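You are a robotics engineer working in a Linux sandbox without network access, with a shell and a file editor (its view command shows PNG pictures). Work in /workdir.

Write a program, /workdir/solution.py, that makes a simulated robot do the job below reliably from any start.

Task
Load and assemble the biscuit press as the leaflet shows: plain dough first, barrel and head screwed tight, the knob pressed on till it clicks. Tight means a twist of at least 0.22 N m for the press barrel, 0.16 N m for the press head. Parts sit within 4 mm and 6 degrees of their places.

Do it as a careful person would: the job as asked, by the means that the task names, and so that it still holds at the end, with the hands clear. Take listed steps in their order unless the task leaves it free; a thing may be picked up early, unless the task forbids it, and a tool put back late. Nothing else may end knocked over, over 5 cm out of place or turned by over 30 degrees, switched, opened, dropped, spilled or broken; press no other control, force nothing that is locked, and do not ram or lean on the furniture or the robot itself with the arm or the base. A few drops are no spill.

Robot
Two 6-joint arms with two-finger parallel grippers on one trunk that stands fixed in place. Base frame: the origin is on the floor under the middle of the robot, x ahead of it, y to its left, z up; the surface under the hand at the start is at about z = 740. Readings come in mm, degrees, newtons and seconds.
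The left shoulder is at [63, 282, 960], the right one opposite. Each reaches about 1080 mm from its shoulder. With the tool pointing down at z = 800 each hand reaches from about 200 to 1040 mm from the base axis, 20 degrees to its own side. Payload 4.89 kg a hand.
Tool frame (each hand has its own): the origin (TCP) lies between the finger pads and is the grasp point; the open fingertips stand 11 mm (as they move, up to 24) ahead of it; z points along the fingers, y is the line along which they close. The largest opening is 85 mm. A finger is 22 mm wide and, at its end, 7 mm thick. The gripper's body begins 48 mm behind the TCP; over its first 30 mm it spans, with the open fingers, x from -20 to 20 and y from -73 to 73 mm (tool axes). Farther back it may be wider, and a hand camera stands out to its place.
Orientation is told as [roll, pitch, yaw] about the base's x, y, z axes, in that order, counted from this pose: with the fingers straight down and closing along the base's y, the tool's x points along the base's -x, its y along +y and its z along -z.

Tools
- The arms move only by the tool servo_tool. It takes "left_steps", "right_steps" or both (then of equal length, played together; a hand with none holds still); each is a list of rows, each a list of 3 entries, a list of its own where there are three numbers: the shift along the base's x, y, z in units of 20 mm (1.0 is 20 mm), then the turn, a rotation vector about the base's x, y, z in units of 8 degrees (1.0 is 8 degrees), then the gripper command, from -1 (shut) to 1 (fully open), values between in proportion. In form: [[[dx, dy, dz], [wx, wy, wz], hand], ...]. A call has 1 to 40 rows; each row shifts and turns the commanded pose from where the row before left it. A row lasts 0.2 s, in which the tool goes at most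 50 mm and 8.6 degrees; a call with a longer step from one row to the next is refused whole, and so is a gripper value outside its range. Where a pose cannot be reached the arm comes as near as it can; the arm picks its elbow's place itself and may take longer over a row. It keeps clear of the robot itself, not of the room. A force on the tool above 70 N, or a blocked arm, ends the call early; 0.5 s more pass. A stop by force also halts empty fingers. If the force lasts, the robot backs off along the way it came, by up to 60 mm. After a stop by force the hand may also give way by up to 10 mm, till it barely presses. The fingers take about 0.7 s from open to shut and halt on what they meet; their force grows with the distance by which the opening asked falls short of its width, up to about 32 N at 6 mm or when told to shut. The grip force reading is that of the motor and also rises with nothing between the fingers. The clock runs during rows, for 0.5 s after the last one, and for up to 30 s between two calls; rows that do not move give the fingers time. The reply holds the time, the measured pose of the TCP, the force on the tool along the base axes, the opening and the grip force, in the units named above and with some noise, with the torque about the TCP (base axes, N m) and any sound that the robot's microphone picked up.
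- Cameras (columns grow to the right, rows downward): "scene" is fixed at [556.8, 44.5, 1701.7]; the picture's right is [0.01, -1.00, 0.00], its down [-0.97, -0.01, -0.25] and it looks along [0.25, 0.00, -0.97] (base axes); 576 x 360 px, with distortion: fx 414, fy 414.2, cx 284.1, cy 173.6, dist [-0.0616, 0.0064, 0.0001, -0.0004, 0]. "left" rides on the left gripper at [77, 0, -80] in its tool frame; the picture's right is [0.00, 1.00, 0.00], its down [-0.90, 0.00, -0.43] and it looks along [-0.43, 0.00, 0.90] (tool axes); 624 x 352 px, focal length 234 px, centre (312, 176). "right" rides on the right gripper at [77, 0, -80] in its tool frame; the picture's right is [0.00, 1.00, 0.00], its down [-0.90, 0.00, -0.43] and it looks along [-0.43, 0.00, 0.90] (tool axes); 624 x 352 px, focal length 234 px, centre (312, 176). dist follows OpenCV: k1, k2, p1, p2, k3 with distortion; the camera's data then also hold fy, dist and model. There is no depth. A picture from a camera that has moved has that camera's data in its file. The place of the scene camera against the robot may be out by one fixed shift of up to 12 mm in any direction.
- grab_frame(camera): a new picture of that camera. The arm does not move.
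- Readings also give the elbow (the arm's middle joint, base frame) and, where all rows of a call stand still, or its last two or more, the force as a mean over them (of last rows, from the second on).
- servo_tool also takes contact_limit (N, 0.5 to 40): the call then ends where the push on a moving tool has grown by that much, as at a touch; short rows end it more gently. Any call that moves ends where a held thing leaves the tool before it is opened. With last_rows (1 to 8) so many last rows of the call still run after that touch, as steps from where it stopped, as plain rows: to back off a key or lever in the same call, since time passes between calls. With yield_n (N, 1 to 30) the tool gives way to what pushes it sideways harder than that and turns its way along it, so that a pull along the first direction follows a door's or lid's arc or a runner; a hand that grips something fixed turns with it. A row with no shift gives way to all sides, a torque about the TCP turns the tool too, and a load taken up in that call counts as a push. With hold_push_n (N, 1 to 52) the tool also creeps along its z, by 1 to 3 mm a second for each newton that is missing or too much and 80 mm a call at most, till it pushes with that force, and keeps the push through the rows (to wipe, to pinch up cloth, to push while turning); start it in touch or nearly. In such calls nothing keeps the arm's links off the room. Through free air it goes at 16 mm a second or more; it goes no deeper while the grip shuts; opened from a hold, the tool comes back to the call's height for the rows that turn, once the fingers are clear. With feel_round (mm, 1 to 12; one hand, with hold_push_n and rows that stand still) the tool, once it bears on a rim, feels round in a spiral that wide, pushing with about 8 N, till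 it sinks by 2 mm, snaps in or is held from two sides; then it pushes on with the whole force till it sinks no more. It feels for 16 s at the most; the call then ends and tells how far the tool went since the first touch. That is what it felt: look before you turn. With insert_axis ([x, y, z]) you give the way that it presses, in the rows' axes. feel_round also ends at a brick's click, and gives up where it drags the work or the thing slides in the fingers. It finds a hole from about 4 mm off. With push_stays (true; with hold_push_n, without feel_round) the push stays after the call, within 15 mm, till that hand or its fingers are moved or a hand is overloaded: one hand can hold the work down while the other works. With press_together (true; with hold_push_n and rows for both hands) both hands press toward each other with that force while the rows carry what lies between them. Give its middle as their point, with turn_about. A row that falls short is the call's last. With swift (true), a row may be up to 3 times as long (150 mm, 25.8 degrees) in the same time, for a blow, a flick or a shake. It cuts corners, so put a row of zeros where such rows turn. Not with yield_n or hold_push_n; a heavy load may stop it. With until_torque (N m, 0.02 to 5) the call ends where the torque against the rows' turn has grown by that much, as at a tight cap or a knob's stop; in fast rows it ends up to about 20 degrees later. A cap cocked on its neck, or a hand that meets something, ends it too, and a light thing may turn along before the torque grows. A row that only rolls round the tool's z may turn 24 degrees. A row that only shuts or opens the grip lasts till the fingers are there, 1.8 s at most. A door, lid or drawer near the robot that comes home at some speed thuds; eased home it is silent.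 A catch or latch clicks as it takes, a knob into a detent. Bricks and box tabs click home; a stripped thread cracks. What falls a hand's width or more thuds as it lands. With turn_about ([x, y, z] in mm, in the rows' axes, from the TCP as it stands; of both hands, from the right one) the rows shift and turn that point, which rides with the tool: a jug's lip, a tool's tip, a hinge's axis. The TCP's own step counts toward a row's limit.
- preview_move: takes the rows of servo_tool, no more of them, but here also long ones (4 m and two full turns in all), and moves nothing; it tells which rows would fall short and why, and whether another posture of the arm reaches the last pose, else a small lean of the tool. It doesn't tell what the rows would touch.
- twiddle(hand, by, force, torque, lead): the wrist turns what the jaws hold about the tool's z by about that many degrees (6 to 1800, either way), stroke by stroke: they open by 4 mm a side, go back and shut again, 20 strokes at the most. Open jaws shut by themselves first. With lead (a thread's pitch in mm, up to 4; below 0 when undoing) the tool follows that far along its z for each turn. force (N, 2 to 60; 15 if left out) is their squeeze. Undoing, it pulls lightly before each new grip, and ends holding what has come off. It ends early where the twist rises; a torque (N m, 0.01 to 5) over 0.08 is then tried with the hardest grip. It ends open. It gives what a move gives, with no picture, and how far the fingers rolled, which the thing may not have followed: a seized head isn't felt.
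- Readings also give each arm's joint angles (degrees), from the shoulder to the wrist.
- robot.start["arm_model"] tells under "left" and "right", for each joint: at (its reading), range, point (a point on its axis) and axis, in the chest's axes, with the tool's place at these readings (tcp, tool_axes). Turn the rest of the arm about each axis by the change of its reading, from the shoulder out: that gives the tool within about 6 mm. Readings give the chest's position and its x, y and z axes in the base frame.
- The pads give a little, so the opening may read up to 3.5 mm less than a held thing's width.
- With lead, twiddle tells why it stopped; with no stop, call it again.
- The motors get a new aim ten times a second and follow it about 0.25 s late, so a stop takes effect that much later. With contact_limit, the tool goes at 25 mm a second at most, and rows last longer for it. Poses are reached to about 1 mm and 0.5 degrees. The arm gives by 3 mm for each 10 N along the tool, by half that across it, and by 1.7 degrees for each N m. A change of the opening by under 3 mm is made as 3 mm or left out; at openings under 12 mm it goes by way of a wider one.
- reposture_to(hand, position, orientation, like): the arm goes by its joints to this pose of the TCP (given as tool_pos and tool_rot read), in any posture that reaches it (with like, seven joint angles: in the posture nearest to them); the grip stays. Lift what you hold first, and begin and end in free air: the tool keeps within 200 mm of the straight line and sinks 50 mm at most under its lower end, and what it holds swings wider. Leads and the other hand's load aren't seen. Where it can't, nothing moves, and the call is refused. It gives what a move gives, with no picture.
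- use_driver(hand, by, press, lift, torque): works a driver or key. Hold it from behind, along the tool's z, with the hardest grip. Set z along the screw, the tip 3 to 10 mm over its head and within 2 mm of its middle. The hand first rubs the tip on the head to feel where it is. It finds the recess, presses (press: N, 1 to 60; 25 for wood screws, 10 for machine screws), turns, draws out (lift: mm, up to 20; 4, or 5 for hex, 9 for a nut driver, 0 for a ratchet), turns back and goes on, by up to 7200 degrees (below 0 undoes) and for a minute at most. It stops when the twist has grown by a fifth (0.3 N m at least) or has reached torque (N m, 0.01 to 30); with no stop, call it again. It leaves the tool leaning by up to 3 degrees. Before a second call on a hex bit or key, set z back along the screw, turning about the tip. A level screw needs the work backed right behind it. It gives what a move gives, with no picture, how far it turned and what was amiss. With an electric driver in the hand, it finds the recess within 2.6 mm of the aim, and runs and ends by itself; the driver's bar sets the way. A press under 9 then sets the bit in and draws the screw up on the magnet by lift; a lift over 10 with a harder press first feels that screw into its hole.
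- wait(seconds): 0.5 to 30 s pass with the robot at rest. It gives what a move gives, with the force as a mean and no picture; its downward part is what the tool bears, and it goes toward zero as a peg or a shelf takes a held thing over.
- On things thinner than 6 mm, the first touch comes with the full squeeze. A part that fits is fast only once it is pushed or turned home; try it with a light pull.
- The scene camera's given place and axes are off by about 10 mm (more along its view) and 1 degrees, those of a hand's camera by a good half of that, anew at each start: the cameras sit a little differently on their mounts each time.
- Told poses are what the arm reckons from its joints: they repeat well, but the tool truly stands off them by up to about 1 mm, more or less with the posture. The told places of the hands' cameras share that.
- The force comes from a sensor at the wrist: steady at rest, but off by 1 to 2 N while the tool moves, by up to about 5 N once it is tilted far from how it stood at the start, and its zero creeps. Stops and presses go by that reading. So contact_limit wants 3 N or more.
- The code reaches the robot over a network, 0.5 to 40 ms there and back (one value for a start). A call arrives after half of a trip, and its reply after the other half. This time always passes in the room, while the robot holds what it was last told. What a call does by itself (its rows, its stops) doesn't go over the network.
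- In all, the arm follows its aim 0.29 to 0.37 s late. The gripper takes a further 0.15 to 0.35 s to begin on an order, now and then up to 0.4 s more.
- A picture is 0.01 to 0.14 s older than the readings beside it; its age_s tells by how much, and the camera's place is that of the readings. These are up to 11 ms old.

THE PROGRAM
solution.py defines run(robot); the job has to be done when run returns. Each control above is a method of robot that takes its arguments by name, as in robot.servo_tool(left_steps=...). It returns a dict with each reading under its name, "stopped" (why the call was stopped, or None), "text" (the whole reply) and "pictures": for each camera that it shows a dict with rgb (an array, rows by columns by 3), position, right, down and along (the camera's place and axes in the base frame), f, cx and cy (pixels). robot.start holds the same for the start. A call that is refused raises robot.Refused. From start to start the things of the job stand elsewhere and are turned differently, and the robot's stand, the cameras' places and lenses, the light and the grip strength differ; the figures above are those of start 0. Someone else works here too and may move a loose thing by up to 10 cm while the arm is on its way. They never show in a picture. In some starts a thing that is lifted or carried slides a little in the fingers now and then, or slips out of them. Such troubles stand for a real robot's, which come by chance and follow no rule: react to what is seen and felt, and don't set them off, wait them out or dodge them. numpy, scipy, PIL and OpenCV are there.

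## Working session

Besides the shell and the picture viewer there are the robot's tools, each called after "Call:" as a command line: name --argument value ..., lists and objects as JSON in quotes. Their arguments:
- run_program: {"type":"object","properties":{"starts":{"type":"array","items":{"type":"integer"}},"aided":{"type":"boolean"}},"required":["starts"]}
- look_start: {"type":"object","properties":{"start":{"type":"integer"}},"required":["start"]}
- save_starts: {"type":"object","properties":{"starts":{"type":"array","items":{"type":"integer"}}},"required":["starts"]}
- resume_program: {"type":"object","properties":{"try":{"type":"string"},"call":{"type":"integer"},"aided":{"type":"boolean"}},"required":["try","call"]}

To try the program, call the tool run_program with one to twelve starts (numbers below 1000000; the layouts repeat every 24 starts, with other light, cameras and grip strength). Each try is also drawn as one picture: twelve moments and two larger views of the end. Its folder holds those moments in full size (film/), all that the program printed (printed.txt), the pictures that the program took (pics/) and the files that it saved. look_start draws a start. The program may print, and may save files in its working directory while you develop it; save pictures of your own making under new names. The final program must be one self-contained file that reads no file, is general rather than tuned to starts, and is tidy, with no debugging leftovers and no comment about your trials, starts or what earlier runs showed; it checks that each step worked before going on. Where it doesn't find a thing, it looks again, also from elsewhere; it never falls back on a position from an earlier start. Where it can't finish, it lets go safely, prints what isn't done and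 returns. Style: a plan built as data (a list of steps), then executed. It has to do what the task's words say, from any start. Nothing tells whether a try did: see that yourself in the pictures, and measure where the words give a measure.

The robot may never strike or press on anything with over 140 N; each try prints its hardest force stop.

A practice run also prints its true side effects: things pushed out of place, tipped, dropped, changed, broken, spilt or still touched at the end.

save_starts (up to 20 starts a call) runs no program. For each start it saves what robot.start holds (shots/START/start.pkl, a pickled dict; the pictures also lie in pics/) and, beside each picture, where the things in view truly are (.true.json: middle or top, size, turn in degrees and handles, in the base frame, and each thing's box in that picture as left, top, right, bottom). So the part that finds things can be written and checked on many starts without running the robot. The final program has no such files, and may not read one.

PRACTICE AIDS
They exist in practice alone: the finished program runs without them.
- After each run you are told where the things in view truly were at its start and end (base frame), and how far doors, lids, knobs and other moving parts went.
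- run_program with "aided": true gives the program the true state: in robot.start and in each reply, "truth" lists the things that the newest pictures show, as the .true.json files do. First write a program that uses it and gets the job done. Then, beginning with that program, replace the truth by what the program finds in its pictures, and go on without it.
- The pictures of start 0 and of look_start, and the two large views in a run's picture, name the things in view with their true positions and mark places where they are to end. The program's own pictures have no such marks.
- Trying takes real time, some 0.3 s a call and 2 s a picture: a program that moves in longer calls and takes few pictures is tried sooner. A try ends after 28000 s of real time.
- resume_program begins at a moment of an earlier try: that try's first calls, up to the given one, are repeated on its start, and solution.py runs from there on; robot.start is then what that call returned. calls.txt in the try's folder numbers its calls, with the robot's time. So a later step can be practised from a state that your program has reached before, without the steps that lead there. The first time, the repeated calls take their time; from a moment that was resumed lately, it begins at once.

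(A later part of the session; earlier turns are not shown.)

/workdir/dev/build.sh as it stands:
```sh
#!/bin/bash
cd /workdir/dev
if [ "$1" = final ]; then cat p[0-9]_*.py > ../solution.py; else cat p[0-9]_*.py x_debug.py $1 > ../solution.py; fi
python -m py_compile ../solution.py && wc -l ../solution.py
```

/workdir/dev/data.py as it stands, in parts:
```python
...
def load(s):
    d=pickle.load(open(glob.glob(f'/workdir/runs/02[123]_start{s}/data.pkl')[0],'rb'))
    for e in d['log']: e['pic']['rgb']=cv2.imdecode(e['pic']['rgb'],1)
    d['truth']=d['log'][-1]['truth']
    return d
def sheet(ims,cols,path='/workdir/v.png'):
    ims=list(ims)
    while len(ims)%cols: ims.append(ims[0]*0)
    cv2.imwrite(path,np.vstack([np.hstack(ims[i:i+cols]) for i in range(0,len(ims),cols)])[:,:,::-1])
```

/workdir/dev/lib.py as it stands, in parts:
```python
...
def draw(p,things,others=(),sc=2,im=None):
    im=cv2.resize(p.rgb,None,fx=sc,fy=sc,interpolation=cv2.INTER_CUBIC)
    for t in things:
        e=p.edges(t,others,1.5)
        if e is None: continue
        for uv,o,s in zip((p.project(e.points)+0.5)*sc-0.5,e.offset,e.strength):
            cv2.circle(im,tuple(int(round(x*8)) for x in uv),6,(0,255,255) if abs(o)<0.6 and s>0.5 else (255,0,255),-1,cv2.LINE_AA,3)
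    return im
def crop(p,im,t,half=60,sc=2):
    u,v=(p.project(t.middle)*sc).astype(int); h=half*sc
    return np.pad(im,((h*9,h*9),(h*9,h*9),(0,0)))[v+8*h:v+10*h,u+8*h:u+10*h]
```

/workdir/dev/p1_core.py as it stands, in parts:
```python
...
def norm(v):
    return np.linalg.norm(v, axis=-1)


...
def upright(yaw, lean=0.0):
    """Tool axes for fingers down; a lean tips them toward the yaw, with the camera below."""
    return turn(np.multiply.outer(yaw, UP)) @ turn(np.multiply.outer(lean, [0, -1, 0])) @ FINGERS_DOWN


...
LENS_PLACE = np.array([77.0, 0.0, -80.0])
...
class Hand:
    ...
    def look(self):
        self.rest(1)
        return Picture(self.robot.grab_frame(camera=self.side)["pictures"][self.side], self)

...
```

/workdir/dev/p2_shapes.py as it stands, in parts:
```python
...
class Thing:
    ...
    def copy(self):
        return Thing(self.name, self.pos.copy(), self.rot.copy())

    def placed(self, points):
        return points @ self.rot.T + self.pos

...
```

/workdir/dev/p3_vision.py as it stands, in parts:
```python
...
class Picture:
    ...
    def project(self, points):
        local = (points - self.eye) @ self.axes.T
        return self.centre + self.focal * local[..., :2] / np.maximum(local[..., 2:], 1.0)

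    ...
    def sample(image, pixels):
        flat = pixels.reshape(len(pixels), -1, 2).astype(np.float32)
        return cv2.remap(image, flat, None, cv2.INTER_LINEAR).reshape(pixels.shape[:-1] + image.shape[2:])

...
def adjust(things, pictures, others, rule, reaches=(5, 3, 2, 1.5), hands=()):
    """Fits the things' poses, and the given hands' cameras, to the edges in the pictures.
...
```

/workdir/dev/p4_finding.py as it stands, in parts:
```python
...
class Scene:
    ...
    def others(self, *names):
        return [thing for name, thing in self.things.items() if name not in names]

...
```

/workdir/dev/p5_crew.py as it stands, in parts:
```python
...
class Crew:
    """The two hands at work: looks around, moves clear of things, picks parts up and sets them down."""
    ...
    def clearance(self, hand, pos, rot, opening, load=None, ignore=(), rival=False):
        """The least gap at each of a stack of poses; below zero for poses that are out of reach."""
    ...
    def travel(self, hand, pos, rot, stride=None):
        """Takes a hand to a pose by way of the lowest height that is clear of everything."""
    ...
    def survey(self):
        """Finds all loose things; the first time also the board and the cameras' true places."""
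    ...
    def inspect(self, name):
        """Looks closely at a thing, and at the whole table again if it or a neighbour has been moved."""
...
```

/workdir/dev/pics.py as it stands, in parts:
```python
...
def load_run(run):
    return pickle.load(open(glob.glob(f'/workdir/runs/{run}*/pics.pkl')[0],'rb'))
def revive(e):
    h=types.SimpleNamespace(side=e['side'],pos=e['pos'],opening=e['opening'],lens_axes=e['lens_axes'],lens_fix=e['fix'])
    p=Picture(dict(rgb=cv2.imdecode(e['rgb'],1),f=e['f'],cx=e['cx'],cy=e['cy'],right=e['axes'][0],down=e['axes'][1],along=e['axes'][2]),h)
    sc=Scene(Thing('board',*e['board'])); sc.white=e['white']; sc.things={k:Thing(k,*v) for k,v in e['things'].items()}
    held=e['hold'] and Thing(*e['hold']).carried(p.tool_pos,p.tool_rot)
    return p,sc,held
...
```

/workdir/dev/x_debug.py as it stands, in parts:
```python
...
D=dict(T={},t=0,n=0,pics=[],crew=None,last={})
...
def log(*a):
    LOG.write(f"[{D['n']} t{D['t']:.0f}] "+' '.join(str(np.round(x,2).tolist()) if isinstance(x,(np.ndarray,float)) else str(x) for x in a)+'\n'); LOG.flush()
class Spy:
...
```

```bash
cd /workdir; ls shots/0 shots/0/pics; python - <<'E'
import json,glob
for s in range(24):
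    f=glob.glob(f'shots/{s}/pics/*scene*.true.json')[0]
    t=json.load(open(f))
    th=t if isinstance(t,list) else t.get('things',t)
    for o in th:
        if o['name']=='press barrel': print(s,{k:v for k,v in o.items() if k not in('name','box')})
E
cat runs/025_*/log.txt | tail -70
```

```text
shots/0:
pics
start.pkl

shots/0/pics:
000_left.json
000_left.png
000_left.true.json
000_right.json
000_right.png
000_right.true.json
000_scene.json
000_scene.png
000_scene.true.json
0 {'centre': [761.0, 142.0, 776.0], 'size': [49.0, 49.0, 100.0], 'yaw': 52.0, 'tilt': 90, 'foot_top_z': [752.0, 801.0]}
1 {'centre': [816.0, 53.0, 802.0], 'size': [49.0, 49.0, 100.0], 'yaw': -91.0, 'tilt': 0, 'foot_top_z': [752.0, 852.0]}
2 {'centre': [768.0, 121.0, 802.0], 'size': [49.0, 49.0, 100.0], 'yaw': -93.0, 'tilt': 0, 'foot_top_z': [752.0, 852.0]}
3 {'centre': [805.0, 63.0, 802.0], 'size': [49.0, 49.0, 100.0], 'yaw': -91.0, 'tilt': 0, 'foot_top_z': [752.0, 852.0]}
4 {'centre': [751.0, 58.0, 776.0], 'size': [49.0, 49.0, 100.0], 'yaw': -27.0, 'tilt': 90, 'foot_top_z': [752.0, 801.0]}
5 {'centre': [774.0, 17.0, 776.0], 'size': [49.0, 49.0, 100.0], 'yaw': -2.0, 'tilt': 90, 'foot_top_z': [752.0, 801.0]}
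6 {'centre': [777.0, -5.0, 777.0], 'size': [49.0, 49.0, 100.0], 'yaw': 17.0, 'tilt': 90, 'foot_top_z': [742.0, 811.0]}
7 {'centre': [770.0, 227.0, 802.0], 'size': [49.0, 49.0, 100.0], 'yaw': -89.0, 'tilt': 0, 'foot_top_z': [752.0, 852.0]}
8 {'centre': [820.0, 131.0, 776.0], 'size': [49.0, 49.0, 100.0], 'yaw': 97.0, 'tilt': 90, 'foot_top_z': [752.0, 801.0]}
9 {'centre': [756.0, 107.0, 802.0], 'size': [49.0, 49.0, 100.0], 'yaw': -89.0, 'tilt': 0, 'foot_top_z': [752.0, 852.0]}
10 {'centre': [766.0, 105.0, 802.0], 'size': [49.0, 49.0, 100.0], 'yaw': -90.0, 'tilt': 0, 'foot_top_z': [752.0, 852.0]}
11 {'centre': [845.0, 145.0, 776.0], 'size': [49.0, 49.0, 100.0], 'yaw': 82.0, 'tilt': 90, 'foot_top_z': [752.0, 801.0]}
12 {'centre': [817.0, 150.0, 802.0], 'size': [49.0, 49.0, 100.0], 'yaw': -92.0, 'tilt': 0, 'foot_top_z': [752.0, 852.0]}
13 {'centre': [797.0, 193.0, 802.0], 'size': [49.0, 49.0, 100.0], 'yaw': -91.0, 'tilt': 0, 'foot_top_z': [752.0, 852.0]}
14 {'centre': [762.0, 149.0, 802.0], 'size': [49.0, 49.0, 100.0], 'yaw': -89.0, 'tilt': 0, 'foot_top_z': [752.0, 852.0]}
15 {'centre': [819.0, 16.0, 776.0], 'size': [49.0, 49.0, 100.0], 'yaw': 28.0, 'tilt': 90, 'foot_top_z': [752.0, 801.0]}
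16 {'centre': [752.0, 117.0, 802.0], 'size': [49.0, 49.0, 100.0], 'yaw': -90.0, 'tilt': 0, 'foot_top_z': [752.0, 852.0]}
17 {'centre': [770.0, 16.0, 776.0], 'size': [49.0, 49.0, 100.0], 'yaw': 84.0, 'tilt': 90, 'foot_top_z': [752.0, 801.0]}
18 {'centre': [781.0, 159.0, 802.0], 'size': [49.0, 49.0, 100.0], 'yaw': -93.0, 'tilt': 0, 'foot_top_z': [752.0, 852.0]}
19 {'centre': [815.0, 65.0, 802.0], 'size': [49.0, 49.0, 100.0], 'yaw': -90.0, 'tilt': 0, 'foot_top_z': [752.0, 852.0]}
20 {'centre': [851.0, 67.0, 776.0], 'size': [49.0, 49.0, 100.0], 'yaw': 78.0, 'tilt': 90, 'foot_top_z': [752.0, 801.0]}
21 {'centre': [778.0, -55.0, 777.0], 'size': [49.0, 49.0, 100.0], 'yaw': -4.0, 'tilt': 90, 'foot_top_z': [742.0, 811.0]}
22 {'centre': [775.0, 197.0, 802.0], 'size': [49.0, 49.0, 100.0], 'yaw': -90.0, 'tilt': 0, 'foot_top_z': [752.0, 852.0]}
23 {'centre': [844.0, 184.0, 776.0], 'size': [49.0, 49.0, 100.0], 'yaw': 92.0, 'tilt': 90, 'foot_top_z': [752.0, 801.0]}
[318 t450]     l 9 [-0.48, -0.79, -35.5] {'contact_limit': 5} [720.3, 163.3, 845.7] F [-0.7, -0.6, 0.6] T 0.02 w 65.1 0.0  []
[325 t456]   load barrel pic 57 seen-exp [-0.89, -0.24, 1.33] [-0.08, 0.49, -0.0] true-exp [-0.44, -0.01, -0.01] 180 col [(100, 109)]
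[326 t458] picked w 48.1 in hand [-0.02, 0.08, 93.31] [-0.0, -0.0, -1.0]
[330 t462]   load barrel pic 58 seen-exp [-0.71, -0.13, 1.46] [0.05, 0.88, -0.0] true-exp [-0.45, 0.8, -0.21] 180 col [(73, 77)]
[330 t462]   press pic 58 l [757.75, 8.52] shift [-0.47, -0.58] err [0.8, -0.5, 0.5] tilt 0.0/0
[336 t471]     l 10 [0.0, 0.0, -20.0] {'contact_limit': 4} [757.4, 9.3, 863.9] F [-0.5, 0.2, 0.8] T 0.02 w 48.1 31.7 in row 9 (left hand): the force on the tool changed by as much as w []
[338 t474]     l 4 [0.0, 0.0, -7.9] {'contact_limit': 4} [757.4, 9.3, 863.9] F [-0.7, 0.0, 1.3] T 0.02 w 48.1 31.1 in row 3 (left hand): the force on the tool changed by as much as w []
[340 t476]     l 4 [0.0, 0.0, 0.0] {'hold_push_n': 12.0} [757.3, 9.4, 863.9] F [-3.3, 1.8, 11.7] T 0.02 w 48.1 31.8  []
[341 t477]     l 32 [0.0, 0.0, 0.0] {'hold_push_n': 12.0, 'until_torque': 0.1} [757.7, 9.0, 863.8] F [-0.4, -0.7, 1.4] T 0.01 w 48.1 31.8 in row 3 (left hand): the torque grew by the amount asked; the comm []
[347 t494] !! TROUBLE <run_path>.Trouble: the barrel has not run down its thread
[354 t504]   truth moved star disc [758.0, 9.0, 769.0] [722.0, 164.0, 753.0] 0
[354 t504]   load barrel pic 59 seen-exp [-2.37, -0.15, 1.59] [-0.25, -0.76, 0.0] true-exp [-0.44, 0.66, -0.51] 180 col [(98, 104)]
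[357 t508]     l 7 [0.0, 0.0, -12.66] {'contact_limit': 3} [721.2, 164.9, 847.9] F [-0.4, -0.8, 0.9] T 0.01 w 48.8 31.0 in row 6 (left hand): the force on the tool changed by as much as w []
[359 t510]     l 4 [0.0, 0.0, -7.36] {'contact_limit': 3} [721.1, 164.9, 847.9] F [-0.5, -1.0, 1.2] T 0.02 w 48.8 31.8 in row 3 (left hand): the force on the tool changed by as much as w []
[362 t515] set down barrel [721.57, 165.05, 754.32] 0.17
[363 t516] survey
[369 t522]   truth moved press barrel [722.0, 165.0, 843.0] [719.0, 165.0, 804.0] 180
[405 t574] search barrel [60] 10 [721.0, 163.0, 802.0] err [1.7, -2.0, -2.0] tilt 0.0/180 m=0.71 1.1s
[414 t598] search barrel [70] 2 [720.0, 164.0, 802.0] err [0.5, -0.8, -2.0] tilt 0.0/180 m=0.54 0.5s
[414 t598] pick barrel left [719.54, 164.23, 845.3] yaw 0 slant 0 lean 0.0 open 64.8 cost 1.3
[420 t606]     l 10 [-0.35, 0.15, -36.19] {'contact_limit': 5} [720.8, 164.1, 845.8] F [-1.2, -0.4, 0.8] T 0.02 w 64.8 0.1  []
[432 t617]   load barrel pic 73 seen-exp [0.14, -0.19, -0.92] [-0.04, 0.69, 0.0] true-exp [0.33, 0.66, -1.99] 180 col [(96, 106)]
[433 t619] picked w 48.8 in hand [-0.06, -0.09, 93.09] [-0.0, 0.0, -1.0]
[437 t623]   load barrel pic 74 seen-exp [-0.09, -0.16, -0.33] [0.07, 0.89, 0.0] true-exp [0.49, 0.61, -2.09] 180 col [(68, 70)]
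[437 t623]   press pic 74 l [757.83, 8.91] shift [-0.87, -0.48] err [-0.2, -0.1, 0.5] tilt 0.0/0
[445 t634]     l 10 [0.0, 0.0, -20.0] {'contact_limit': 4} [758.7, 9.1, 859.3] F [-1.0, -0.1, 1.8] T 0.02 w 48.1 30.3 in row 10 (left hand): the force on the tool changed by as much as  []
[447 t636]     l 2 [0.0, 0.0, -3.4] {'contact_limit': 4} [758.7, 9.1, 859.3] F [-1.1, -0.2, 1.9] T 0.03 w 48.1 30.2 in row 2 (left hand): the force on the tool changed by as much as w []
[449 t639]     l 4 [0.0, 0.0, 0.0] {'hold_push_n': 12.0} [758.7, 9.3, 859.2] F [-3.5, 1.4, 10.6] T 0.02 w 48.1 30.4  []
[450 t641]     l 32 [0.0, 0.0, 0.0] {'hold_push_n': 12.0, 'until_torque': 0.1} [758.8, 7.9, 858.1] F [-1.3, -0.3, 2.3] T -0.01 w 48.1 30.5 in row 4 (left hand): the torque grew by the amount asked; the comm []
[456 t658] !! TROUBLE <run_path>.Trouble: the barrel has not run down its thread
[463 t668]   load barrel pic 75 seen-exp [-1.79, -0.21, -1.06] [-0.36, -0.89, -0.0] true-exp [1.02, -0.07, -2.39] 180 col [(95, 101)]
[466 t672]     l 7 [0.0, 0.0, -12.96] {'contact_limit': 3} [720.9, 164.2, 845.3] F [-1.0, -0.2, 1.0] T 0.02 w 48.8 31.4 in row 7 (left hand): the force on the tool changed by as much as w []
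[468 t674]     l 3 [0.0, 0.0, -5.36] {'contact_limit': 3} [720.9, 164.2, 845.2] F [-1.2, -0.3, 1.5] T 0.02 w 48.8 31.9 in row 3 (left hand): the force on the tool changed by as much as w []
[471 t679] set down barrel [721.66, 163.72, 752.21] 0.19
[472 t680] survey
[478 t686]   truth moved press barrel [720.0, 165.0, 844.0] [718.0, 164.0, 804.0] 180
[515 t738] search barrel [76] 10 [718.0, 163.0, 802.0] err [0.3, -0.8, -2.0] tilt 0.0/180 m=0.74 1.1s
[524 t762] search barrel [86] 2 [726.0, 163.0, 802.0] err [7.5, -1.3, -2.0] tilt 0.0/180 m=0.44 0.9s
[524 t762] pick barrel left [725.55, 162.7, 845.31] yaw 0 slant 0 lean 0.0 open 64.8 cost 1.43
[530 t771]     l 9 [-0.26, 0.34, -35.99] {'contact_limit': 5} [722.0, 162.7, 845.8] F [-0.3, 0.1, 0.9] T 0.02 w 65.1 0.1  []
[539 t780]   load barrel pic 89 seen-exp [2.93, -0.27, -0.82] [-0.15, 0.36, -0.0] true-exp [3.65, 0.11, -1.99] 180 col [(100, 109)]
[540 t782] picked w 48.8 in hand [-0.2, -0.01, 93.5] [0.0, 0.0, -1.0]
[544 t786]   load barrel pic 90 seen-exp [2.78, -0.16, -0.21] [0.12, 0.67, 0.0] true-exp [3.89, 0.66, -1.59] 180 col [(69, 71)]
[544 t786]   press pic 90 l [759.94, 8.3] shift [-0.5, -0.26] err [0.9, -0.7, 0.5] tilt 0.0/0
[555 t798]     l 10 [0.0, 0.0, -20.0] {'contact_limit': 4} [760.7, 9.6, 870.7] F [-0.8, 0.2, 1.5] T 0.0 w 48.1 29.8 in row 6 (left hand): the force on the tool changed by as much as w []
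[557 t800]     l 8 [0.0, 0.0, -14.2] {'contact_limit': 4} [760.7, 9.6, 870.7] F [-0.5, 0.1, 1.7] T -0.01 w 48.1 29.7 in row 3 (left hand): the force on the tool changed by as much as w []
[559 t803]     l 4 [0.0, 0.0, 0.0] {'hold_push_n': 12.0} [760.5, 9.6, 870.6] F [-3.5, 1.6, 11.6] T 0.0 w 48.1 30.1  []
[560 t804]     l 32 [0.0, 0.0, 0.0] {'hold_push_n': 12.0, 'until_torque': 0.1} [761.7, 9.8, 870.3] F [-0.8, -1.2, 1.0] T 0.0 w 48.1 29.9 in row 3 (left hand): the torque grew by the amount asked; the comm []
[566 t822] !! TROUBLE <run_path>.Trouble: the barrel has not run down its thread
[573 t832]   truth moved biscuit press foot [759.0, 9.0, 765.0] [762.0, 12.0, 765.0] 0
[573 t832]   load barrel pic 91 seen-exp [-2.99, 0.09, 7.66] [0.08, -0.98, 0.0] true-exp [-1.47, 0.17, 9.0] 180 col [(100, 107)]
[576 t835]     l 7 [0.0, 0.0, -13.13] {'contact_limit': 3} [716.3, 163.8, 856.7] F [-0.9, -0.2, 0.9] T 0.01 w 48.8 31.5 in row 5 (left hand): the force on the tool changed by as much as w []
[578 t838]     l 4 [0.0, 0.0, -7.63] {'contact_limit': 3} [716.2, 163.7, 856.6] F [-0.8, -0.3, 1.5] T 0.01 w 48.8 31.4 in row 3 (left hand): the force on the tool changed by as much as w []
[581 t842] set down barrel [721.45, 164.02, 754.5] 0.28
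[582 t844] survey
[588 t849]   truth moved press barrel [723.0, 165.0, 833.0] [710.0, 164.0, 804.0] 174
[624 t901] search barrel [92] 10 [709.0, 164.0, 802.0] err [-1.3, -0.1, -2.0] tilt 0.0/174 m=0.49 0.9s
[634 t924] search barrel [102] 2 [706.0, 163.0, 802.0] err [-3.6, -0.7, -2.0] tilt 0.0/174 m=0.46 0.5s
[634 t924] pick barrel left [706.39, 163.27, 845.31] yaw 0 slant 0 lean 0.0 open 64.8 cost 1.28
[640 t933]     l 10 [-0.31, 0.64, -36.09] {'contact_limit': 5} [707.7, 163.9, 845.2] F [-0.8, -0.9, 0.9] T -0.02 w 65.1 0.1  []
[648 t940]   load barrel pic 105 seen-exp [-4.02, -0.14, -0.81] [-0.19, -5.76, 0.02] true-exp [-2.71, 0.82, -2.0] 174 col [(100, 106)]
[649 t942] picked w 48.8 in hand [0.01, 0.17, 93.0] [-0.0, -0.0, -1.0]
[653 t946]   load barrel pic 106 seen-exp [-4.3, -0.03, -0.21] [-0.05, -5.6, 0.02] true-exp [-3.12, 0.22, -2.2] 174 col [(68, 77)]
[653 t946]   press pic 106 l [762.16, 11.34] shift [-0.8, -0.45] err [0.2, -0.7, 0.5] tilt 0.0/0
[666 t961]     l 10 [0.0, 0.0, -20.0] {'contact_limit': 4} [762.0, 12.3, 869.8] F [-0.3, -0.8, 1.2] T 0.0 w 48.8 30.8 in row 6 (left hand): the force on the tool changed by as much as w []
[668 t963]     l 7 [0.0, 0.0, -13.6] {'contact_limit': 4} [762.0, 12.2, 869.8] F [-0.2, -0.9, 0.9] T 0.01 w 48.8 31.1 in row 3 (left hand): the force on the tool changed by as much as w []
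[670 t966]     l 4 [0.0, 0.0, 0.0] {'hold_push_n': 12.0} [762.8, 11.1, 869.2] F [-1.0, -2.9, 10.4] T -0.01 w 48.8 31.0  []
[671 t967]     l 32 [0.0, 0.0, 0.0] {'hold_push_n': 12.0, 'until_torque': 0.1} [762.7, 11.0, 869.2] F [-0.1, -1.1, 0.9] T -0.01 w 48.5 30.8 in row 3 (left hand): the torque grew by the amount asked; the comm []
[677 t983] !! TROUBLE <run_path>.Trouble: the barrel has not run down its thread
[683 t994] == end screw the barrel on False cpu 44s
```

```bash
cd /workdir; ls runs; cat dev/lib.py dev/data.py; ls runs/025*
```

```text
003_start0
004_start0
005_start2
006_start2
007_start2
008_start2
009_start2
010_start2
011_start2
012_start2
013_start2
014_start2
015_start2
016_start2
017_start2
018_start2
019_start22
020_start22
021_start100
021_start105
021_start112
021_start96
022_start101
022_start102
022_start103
022_start104
022_start106
022_start107
022_start108
022_start97
022_start98
022_start99
023_start109
023_start110
023_start111
023_start113
023_start114
023_start115
023_start116
023_start117
023_start118
023_start119
024_start0
025_start0
import glob,time,sys,types
for f in sorted(glob.glob('/workdir/dev/p[0-9]_*.py')): exec(compile(open(f).read(),f,'exec'))
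from data import load,sheet
NAMES={'foot':'biscuit press foot','disc':'star disc','plain':'plain dough log','cocoa':'cocoa dough log','piston':'press piston','rod':'press rod','barrel':'press barrel','head':'press head','knob':'press knob','holder':'beech holder','board':'green prep board'}
def setup(s):
    d=load(s); robot=types.SimpleNamespace(start=d['start'])
    hands={k:Hand(robot,k) for k in('left','right')}
    return d,hands
def pic_of(e,hands):
    h=hands[e['side']]; h.opening=e['opening']; h.pos=e['pos']; p=Picture(e['pic'],h); p.tag=e['tag']; return p
def true_things(T):
    out={}
    for k,n in NAMES.items():
        o=T.get(n)
        if not o: continue
        c=np.array(o['centre']); R=np.eye(3)
        if k=='holder': R=turn(o['yaw']*UP)
        if k=='board': R=turn((o['yaw']+90)*UP)
        if o['tilt']>3:
            if k!='barrel': continue
            R=turn(o['yaw']*UP)@turn([90,0,0]); t=Thing(k,c-R[:,2]*50,R)
        else: t=Thing(k,at_height(c,o['foot_top_z'][0]),R)
        out[k]=t
    return out
def draw(p,things,others=(),sc=2,im=None):
    im=cv2.resize(p.rgb,None,fx=sc,fy=sc,interpolation=cv2.INTER_CUBIC)
    for t in things:
        e=p.edges(t,others,1.5)
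        if e is None: continue
        for uv,o,s in zip((p.project(e.points)+0.5)*sc-0.5,e.offset,e.strength):
            cv2.circle(im,tuple(int(round(x*8)) for x in uv),6,(0,255,255) if abs(o)<0.6 and s>0.5 else (255,0,255),-1,cv2.LINE_AA,3)
    return im
def crop(p,im,t,half=60,sc=2):
    u,v=(p.project(t.middle)*sc).astype(int); h=half*sc
    return np.pad(im,((h*9,h*9),(h*9,h*9),(0,0)))[v+8*h:v+10*h,u+8*h:u+10*h]
import pickle,glob,cv2,numpy as np
def load(s):
    d=pickle.load(open(glob.glob(f'/workdir/runs/02[123]_start{s}/data.pkl')[0],'rb'))
    for e in d['log']: e['pic']['rgb']=cv2.imdecode(e['pic']['rgb'],1)
    d['truth']=d['log'][-1]['truth']
    return d
def sheet(ims,cols,path='/workdir/v.png'):
    ims=list(ims)
    while len(ims)%cols: ims.append(ims[0]*0)
    cv2.imwrite(path,np.vstack([np.hstack(ims[i:i+cols]) for i in range(0,len(ims),cols)])[:,:,::-1])
calls.txt
film
film.png
log.txt
pics
pics.pkl
printed.txt
solution.py
```

```bash
cd /workdir; ls runs/025*/pics | head -20; ls runs/003_start0/pics runs/004_start0/pics | head -60; ls runs/005*/pics | head
```

```text
000_left.json
000_left.png
000_right.json
000_right.png
000_scene.json
000_scene.png
007_left.json
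007_left.png
012_left.json
012_left.png
016_left.json
016_left.png
021_left.json
021_left.png
026_left.json
026_left.png
033_right.json
033_right.png
038_right.json
038_right.pngls: cannot access 'runs/003_start0/pics': No such file or directory
ls: cannot access 'runs/004_start0/pics': No such file or directory
ls: cannot access 'runs/005*/pics': No such file or directory
```

View /workdir/start0/pics/000_scene.png

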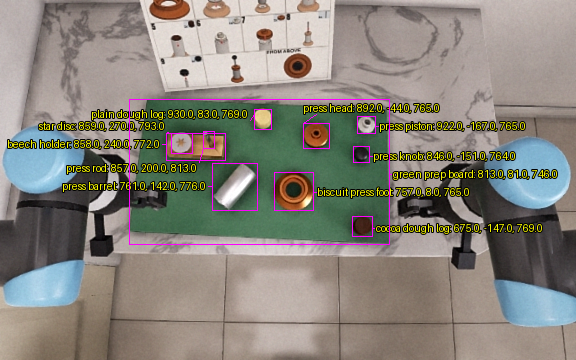

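```bash
cd /workdir/dev; cat > x_look.py <<'E'
def run(robot):
    crew=Crew(Spy(robot)); crew.survey()
    sc=crew.scene; b=crew.inspect('barrel'); print(b.pos,b.axis)
    hand=min(crew.hands,key=lambda h:norm(h.pos-b.pos))
    k=0
    try:
      for lean in (-20,10,35,50):
        for yaw in range(-180,180,45):
            rot=upright(yaw,lean); sight=rot@hand.lens_axes[2]
            for dist in (90,110,130,160):
                pos=b.middle-dist*sight-rot@LENS_PLACE
                if crew.clearance(hand,pos,rot[None],85)[0]>12:
                    try:
                        crew.travel(hand,pos,rot); hand.look(); log('pic',len(D['pics'])-1,yaw,lean,dist)
                    except Trouble as t: log(t)
                    break
      x,y,_=sc.board.pos
      for dy in (-100,0,100):
        for z in (900,1000):
          try:
            crew.travel(hand,np.array([x+60,y+dy,z]),upright(0,80)); hand.look(); log('leaf',len(D['pics'])-1)
          except Trouble as t: log(t)
    finally: pickle.dump(D['pics'],open('pics.pkl','wb'))
E
./build.sh x_look.py
```

```text
1726 ../solution.py
```

Call:
run_program --starts '[0,2]' --aided true

```text
start 0: the program ran to its end; ended at 236 s after 180 calls; force stops 0; side effects: none; picture: runs/026_start0/film.png
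truly, at the start (base frame, mm): biscuit press foot middle [757.0, 8.0, 765.0], turned 174.0 degrees; star disc middle [859.0, 270.0, 793.0], turned -92.0 degrees; plain dough log middle [930.0, 83.0, 769.0], turned -39.0 degrees; cocoa dough log middle [675.0, -147.0, 769.0], turned -2.0 degrees; press piston middle [922.0, -167.0, 765.0], turned -106.0 degrees; press rod middle [857.0, 200.0, 813.0], turned -92.0 degrees; press barrel middle [761.0, 142.0, 776.0], turned 52.0 degrees; press head middle [892.0, -44.0, 765.0], turned -43.0 degrees; press knob middle [846.0, -151.0, 764.0], turned -56.0 degrees; beech holder middle [858.0, 240.0, 772.0], turned -92.0 degrees; green prep board middle [813.0, 81.0, 746.0], turned -92.0 degrees
truly, at the end (base frame, mm): biscuit press foot middle [706.0, -54.0, 765.0], turned 177.0 degrees; star disc middle [859.0, 270.0, 793.0], turned -92.0 degrees; plain dough log middle [930.0, 83.0, 769.0], turned -39.0 degrees; cocoa dough log middle [675.0, -147.0, 769.0], turned -2.0 degrees; press piston middle [922.0, -167.0, 765.0], turned -106.0 degrees; press rod middle [857.0, 200.0, 813.0], turned -92.0 degrees; press barrel middle [766.0, 150.0, 777.0], turned 52.0 degrees; press head middle [892.0, -44.0, 765.0], turned -43.0 degrees; press knob middle [846.0, -151.0, 764.0], turned -56.0 degrees; beech holder middle [858.0, 240.0, 772.0], turned -92.0 degrees; green prep board middle [813.0, 81.0, 746.0], turned -92.0 degrees; biscuit press leaflet middle [1125.0, 133.0, 873.0], turned -85.0 degrees
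truly, parts that move: door turns from 0 (shut) to 100 (open) degrees: 0 at the start, 0 to 0 on the way, 0 at the end
[801.7706118  112.96056683 776.29187989] [-0.86313119  0.50497416  0.00237395]

start 2: the program ran to its end; ended at 224 s after 171 calls; force stops 1, the hardest at 108 N; side effects: none; picture: runs/026_start2/film.png
truly, at the start (base frame, mm): biscuit press foot middle [779.0, -33.0, 765.0], turned -21.0 degrees; star disc middle [854.0, 237.0, 793.0], turned -93.0 degrees; plain dough log middle [669.0, -38.0, 769.0], turned 25.0 degrees; cocoa dough log middle [673.0, -204.0, 769.0], turned -22.0 degrees; press piston middle [772.0, -137.0, 765.0], turned -19.0 degrees; press rod middle [851.0, 167.0, 813.0], turned -93.0 degrees; press barrel middle [768.0, 121.0, 802.0], turned -93.0 degrees; press head middle [907.0, 3.0, 765.0], turned -141.0 degrees; press knob middle [811.0, -246.0, 764.0], turned 17.0 degrees; green prep board middle [805.0, 49.0, 746.0], turned -93.0 degrees; beech holder middle [853.0, 207.0, 772.0], turned -93.0 degrees
truly, at the end (base frame, mm): biscuit press foot middle [779.0, -33.0, 765.0], turned -21.0 degrees; star disc middle [854.0, 237.0, 793.0], turned -93.0 degrees; plain dough log middle [669.0, -38.0, 769.0], turned 25.0 degrees; cocoa dough log middle [673.0, -204.0, 769.0], turned -22.0 degrees; press piston middle [772.0, -137.0, 765.0], turned -19.0 degrees; press rod middle [851.0, 167.0, 813.0], turned -93.0 degrees; press barrel middle [769.0, 120.0, 802.0], turned -88.0 degrees; press head middle [907.0, 3.0, 765.0], turned -141.0 degrees; press knob middle [811.0, -246.0, 764.0], turned 17.0 degrees; beech holder middle [853.0, 207.0, 772.0], turned -93.0 degrees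; green prep board middle [805.0, 49.0, 746.0], turned -93.0 degrees; biscuit press leaflet middle [1143.0, 116.0, 873.0], turned -91.0 degrees
truly, parts that move: door turns from 0 (shut) to 100 (open) degrees: 0 at the start, 0 to 0 on the way, 0 at the end
[768.44470285 120.61490651 751.99678796] [-3.88298730e-05  1.92265336e-05  9.99999999e-01]
```

```bash
cd /workdir/dev; cat ../runs/026_start2/log.txt | cut -c1-220; cat ../runs/026_start0/log.txt | cut -c1-200 | grep -v ' pic '
```

```text
[0 t0] survey
[53 t82] search barrel [10] 2 [768.0, 121.0, 802.0] err [0.4, -0.4, -0.0] tilt 0.0/0 m=0.68 0.5s
[57 t90] pic 12 -180 -20 110
[60 t93] pic 13 -135 -20 110
[63 t96] pic 14 -90 -20 110
[66 t99] pic 15 -45 -20 110
[71 t104] pic 16 0 -20 160
[75 t108] pic 17 45 -20 130
[80 t115] pic 18 135 -20 110
[86 t127] pic 19 -180 10 110
[90 t131] pic 20 -135 10 130
[94 t135] pic 21 -90 10 110
[97 t138] pic 22 -45 10 110
[102 t142] pic 23 0 10 110
[105 t145] pic 24 45 10 110
[109 t149] pic 25 90 10 130
[113 t152] pic 26 135 10 110
[118 t164] pic 27 -135 35 160
[123 t170] pic 28 -45 35 110
[126 t174] pic 29 0 35 110
[129 t177] pic 30 45 35 110
[132 t180] pic 31 90 35 110
[135 t184] pic 32 135 35 110
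[135 t184] the left hand has no free way to [771. 118. 837.]
[139 t192] pic 33 0 50 110
[142 t195] pic 34 45 50 110
[145 t199] pic 35 90 50 110
[150 t208] leaf 36
[154 t210] leaf 37
[158 t214] leaf 38
[162 t216] leaf 39
[166 t221]     l 1 [7.06, -2.41, -19.0] {} [859.6, 151.6, 919.4] F [-0.7, 1.8, 4.8] T -0.22 w 85.1 0.0 in row 1 (left hand): the force on the tool passed its limit at 108 []
[166 t221] the left hand met something on its way
[171 t224] leaf 40
[0 t0] survey
[52 t82] search barrel [10] 2 [759.0, 138.0, 776.0] err [-2.4, -3.8, 0.4] tilt 89.9/90 m=0.48 0.5s
[146 t202]   truth moved biscuit press foot [757.0, 8.0, 765.0] [706.0, -54.0, 765.0] 0
[146 t202]   truth moved press barrel [761.0, 142.0, 776.0] [766.0, 150.0, 777.0] 90
[160 t219] leaf 38
[164 t222] leaf 39
[168 t226] leaf 40
[172 t229] leaf 41
[176 t232] leaf 42
[180 t236] leaf 43
```

```bash
cd /workdir/dev; cat > raw.py <<'E'
"""raw.py RUN k[:name[:half]] ... -> v.png without overlays"""
from pics import *
ims=[]
for a in sys.argv[1:]:
    if '_' in a: P=load_run(a); continue
    k,*n=a.split(':'); p,sc,held=revive(P[int(k)]); T=sc.others()+([held] if held else [])
    if n:
        t=[t for t in T if t.name==n[0]][0]; im=crop(p,draw(p,[],T,2),t,int(n[1]) if len(n)>1 else 78,2); im=cv2.resize(im,(400,400),interpolation=cv2.INTER_CUBIC)
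    else: im=p.rgb
    im=np.ascontiguousarray(im); cv2.putText(im,k,(4,14),0,0.5,(255,255,0)); ims.append(im)
sheet(ims,4 if n else 2)
E
python raw.py 026_start2 28:barrel:130 29:barrel:130 30:barrel:130 31:barrel:130 32:barrel:130 33:barrel:130 34:barrel:130 35:barrel:130
```

```text
(no output)
```

View /workdir/v.png

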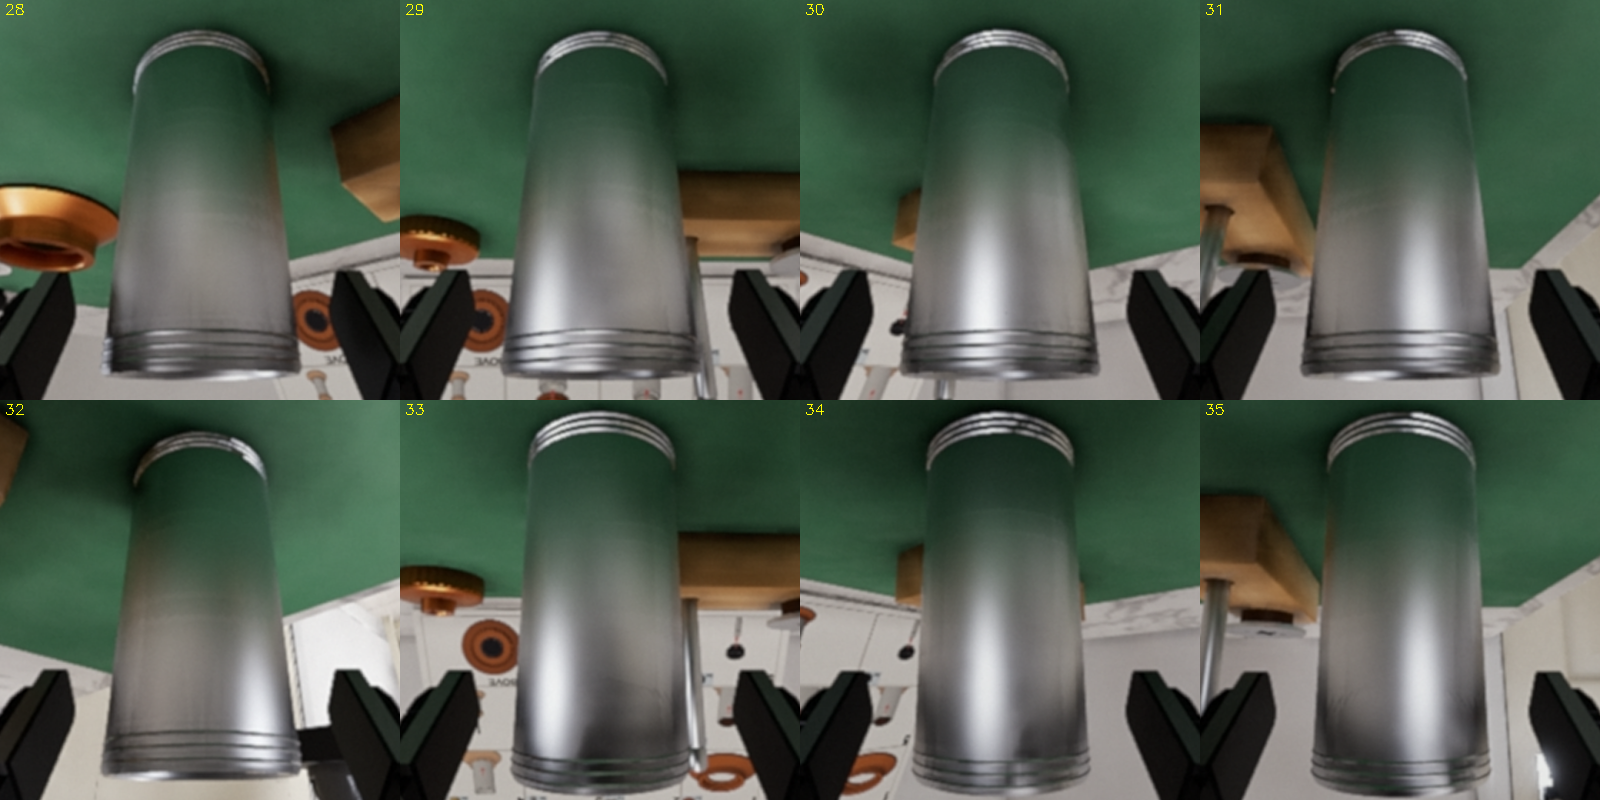

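```bash
cd /workdir/dev; grep ' pic ' ../runs/026_start0/log.txt | awk '{printf "%s:%s/%s/%s ",$4,$5,$6,$7}'; python raw.py 026_start0 13:barrel:130 15:barrel:130 17:barrel:130 20:barrel:130 22:barrel:130 24:barrel:130 26:barrel:130 30:barrel:130; cp ../v.png ../m0.png; python raw.py 026_start0 38 39 40 41 42 43
```

```text
12:-180/-20/160 13:-135/-20/160 14:-90/-20/160 15:-45/-20/160 16:0/-20/160 17:45/-20/160 18:90/-20/160 19:135/-20/160 20:-180/10/130 21:-135/10/160 22:-90/10/160 23:-45/10/130 24:0/10/130 25:45/10/160 26:90/10/160 27:135/10/130 28:-90/35/160 29:-45/35/110 30:0/35/130 31:45/35/160 32:90/35/160 33:135/35/110 34:-90/50/160 35:-45/50/90 36:0/50/110 37:45/50/160 
```

View /workdir/m0.png

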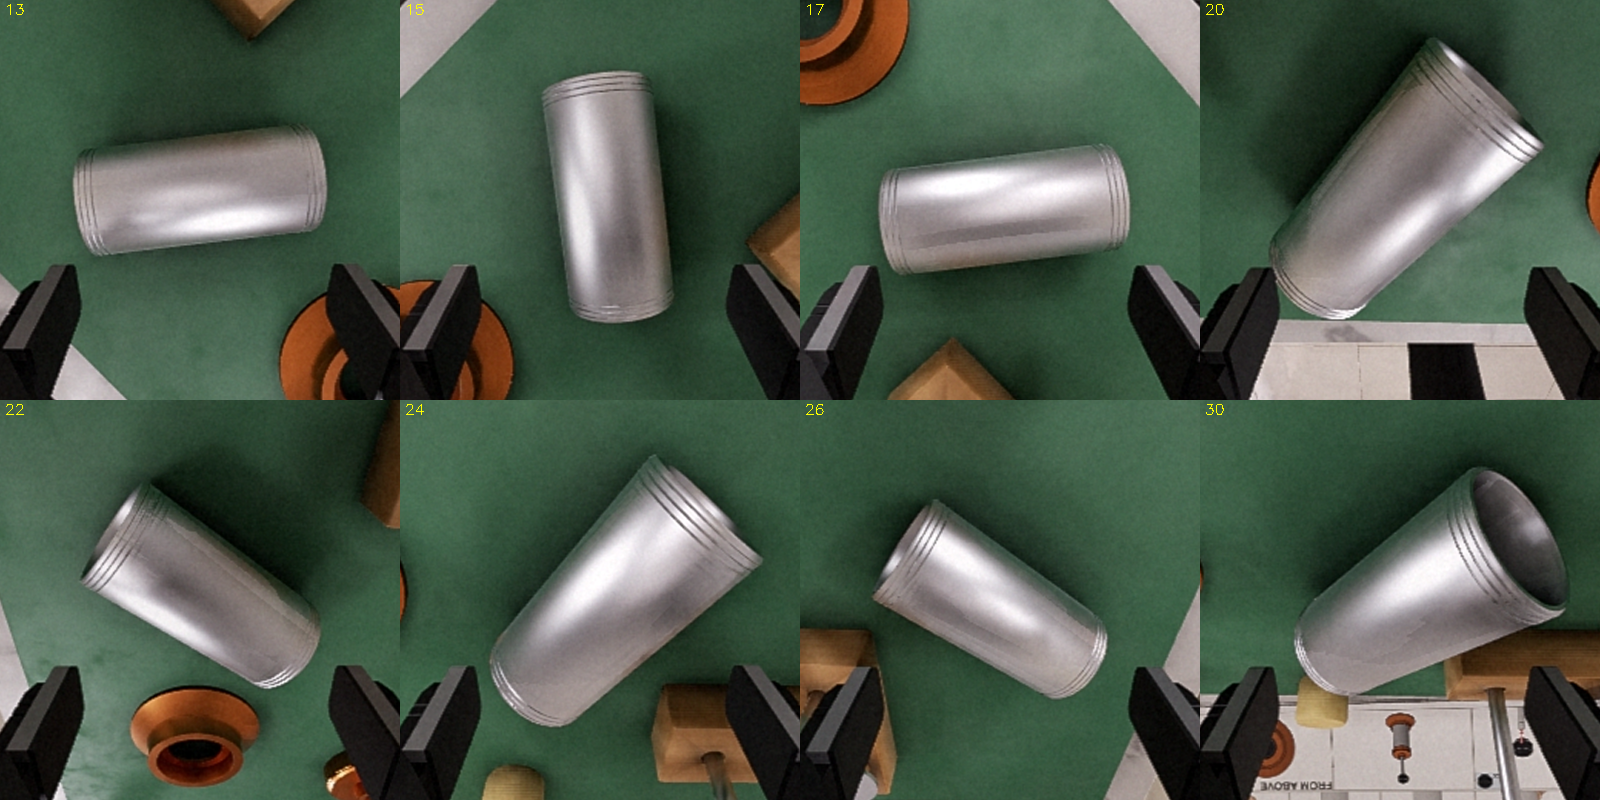

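View /workdir/v.png

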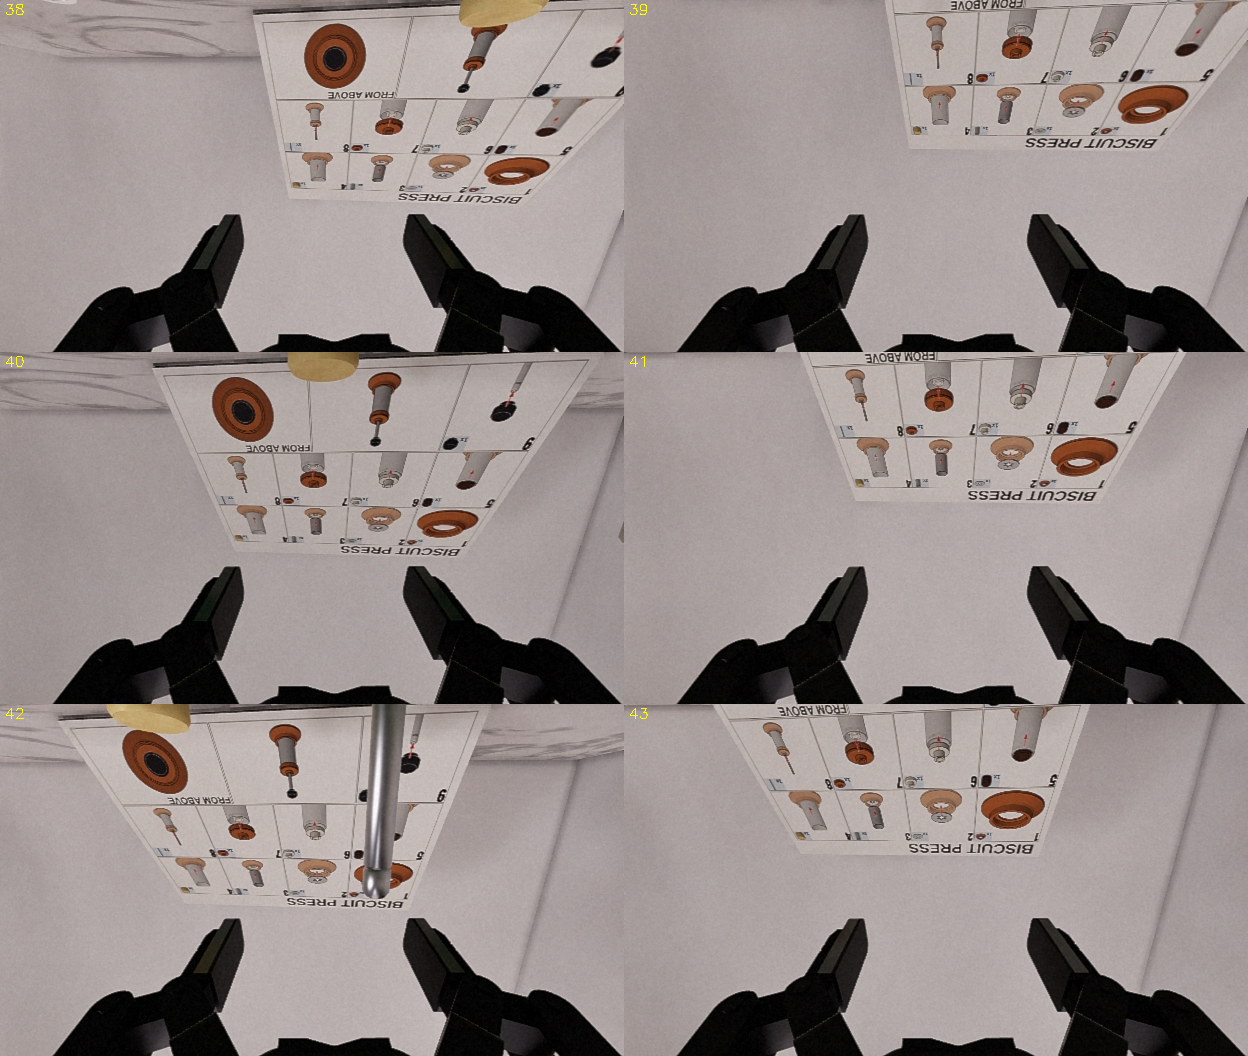

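```bash
cd /workdir/dev; cat > t_rings.py <<'E'
from pics import *
import matplotlib; matplotlib.use('Agg')
E
python -c "import matplotlib" 2>&1; cat > t_rings.py <<'E'
from pics import *
rows=[]
for run,ks in (('026_start2',range(27,36)),('026_start0',range(12,30))):
    P=load_run(run)
    for k in ks:
        p,sc,_=revive(P[k]); b=sc.things['barrel'].copy()
        pics=[revive(P[j])[0] for j in ks]
        if k==ks[0]:
            adjust([b],pics,sc.others(),sc.resting,(5,3,2,1.5,1.5)); B=b; print(run,b.pos,b.axis)
        b=B
        e=(p.eye-b.pos)@b.rot; a0=np.arctan2(e[1],e[0])
        ang=a0+np.radians(np.linspace(-40,40,60)); z=np.arange(-4,104,0.1)
        pts=np.stack(np.broadcast_arrays(24.4*np.cos(ang)[:,None],24.4*np.sin(ang)[:,None],z[None]),-1)
        im=p.sample(p.rgb,p.project(b.placed(pts)))
        rows.append(np.hstack([im[::2,:200],np.zeros((30,10,3),np.uint8),im[::2,:-201:-1]]))
    rows.append(np.zeros((20,410,3),np.uint8))
im=cv2.resize(np.vstack(rows),None,fx=3,fy=1.2)
for x in range(0,17,2):
    for o in (40,250): cv2.line(im,(3*(o+10*x),0),(3*(o+10*x),12),(255,0,0)); cv2.putText(im,str(x),(3*(o+10*x),24),0,0.4,(255,0,0))
sheet([im],1)
E
python t_rings.py
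```

```text
Traceback (most recent call last):
  File "<string>", line 1, in <module>
    import matplotlib
ModuleNotFoundError: No module named 'matplotlib'
026_start2 [768.55924814 120.74737121 751.84409009] [-7.67258887e-05 -2.30689701e-04  9.99999970e-01]
026_start0 [801.02737408 111.98620469 776.00831566] [-0.83239832  0.55417204  0.00252669]
```

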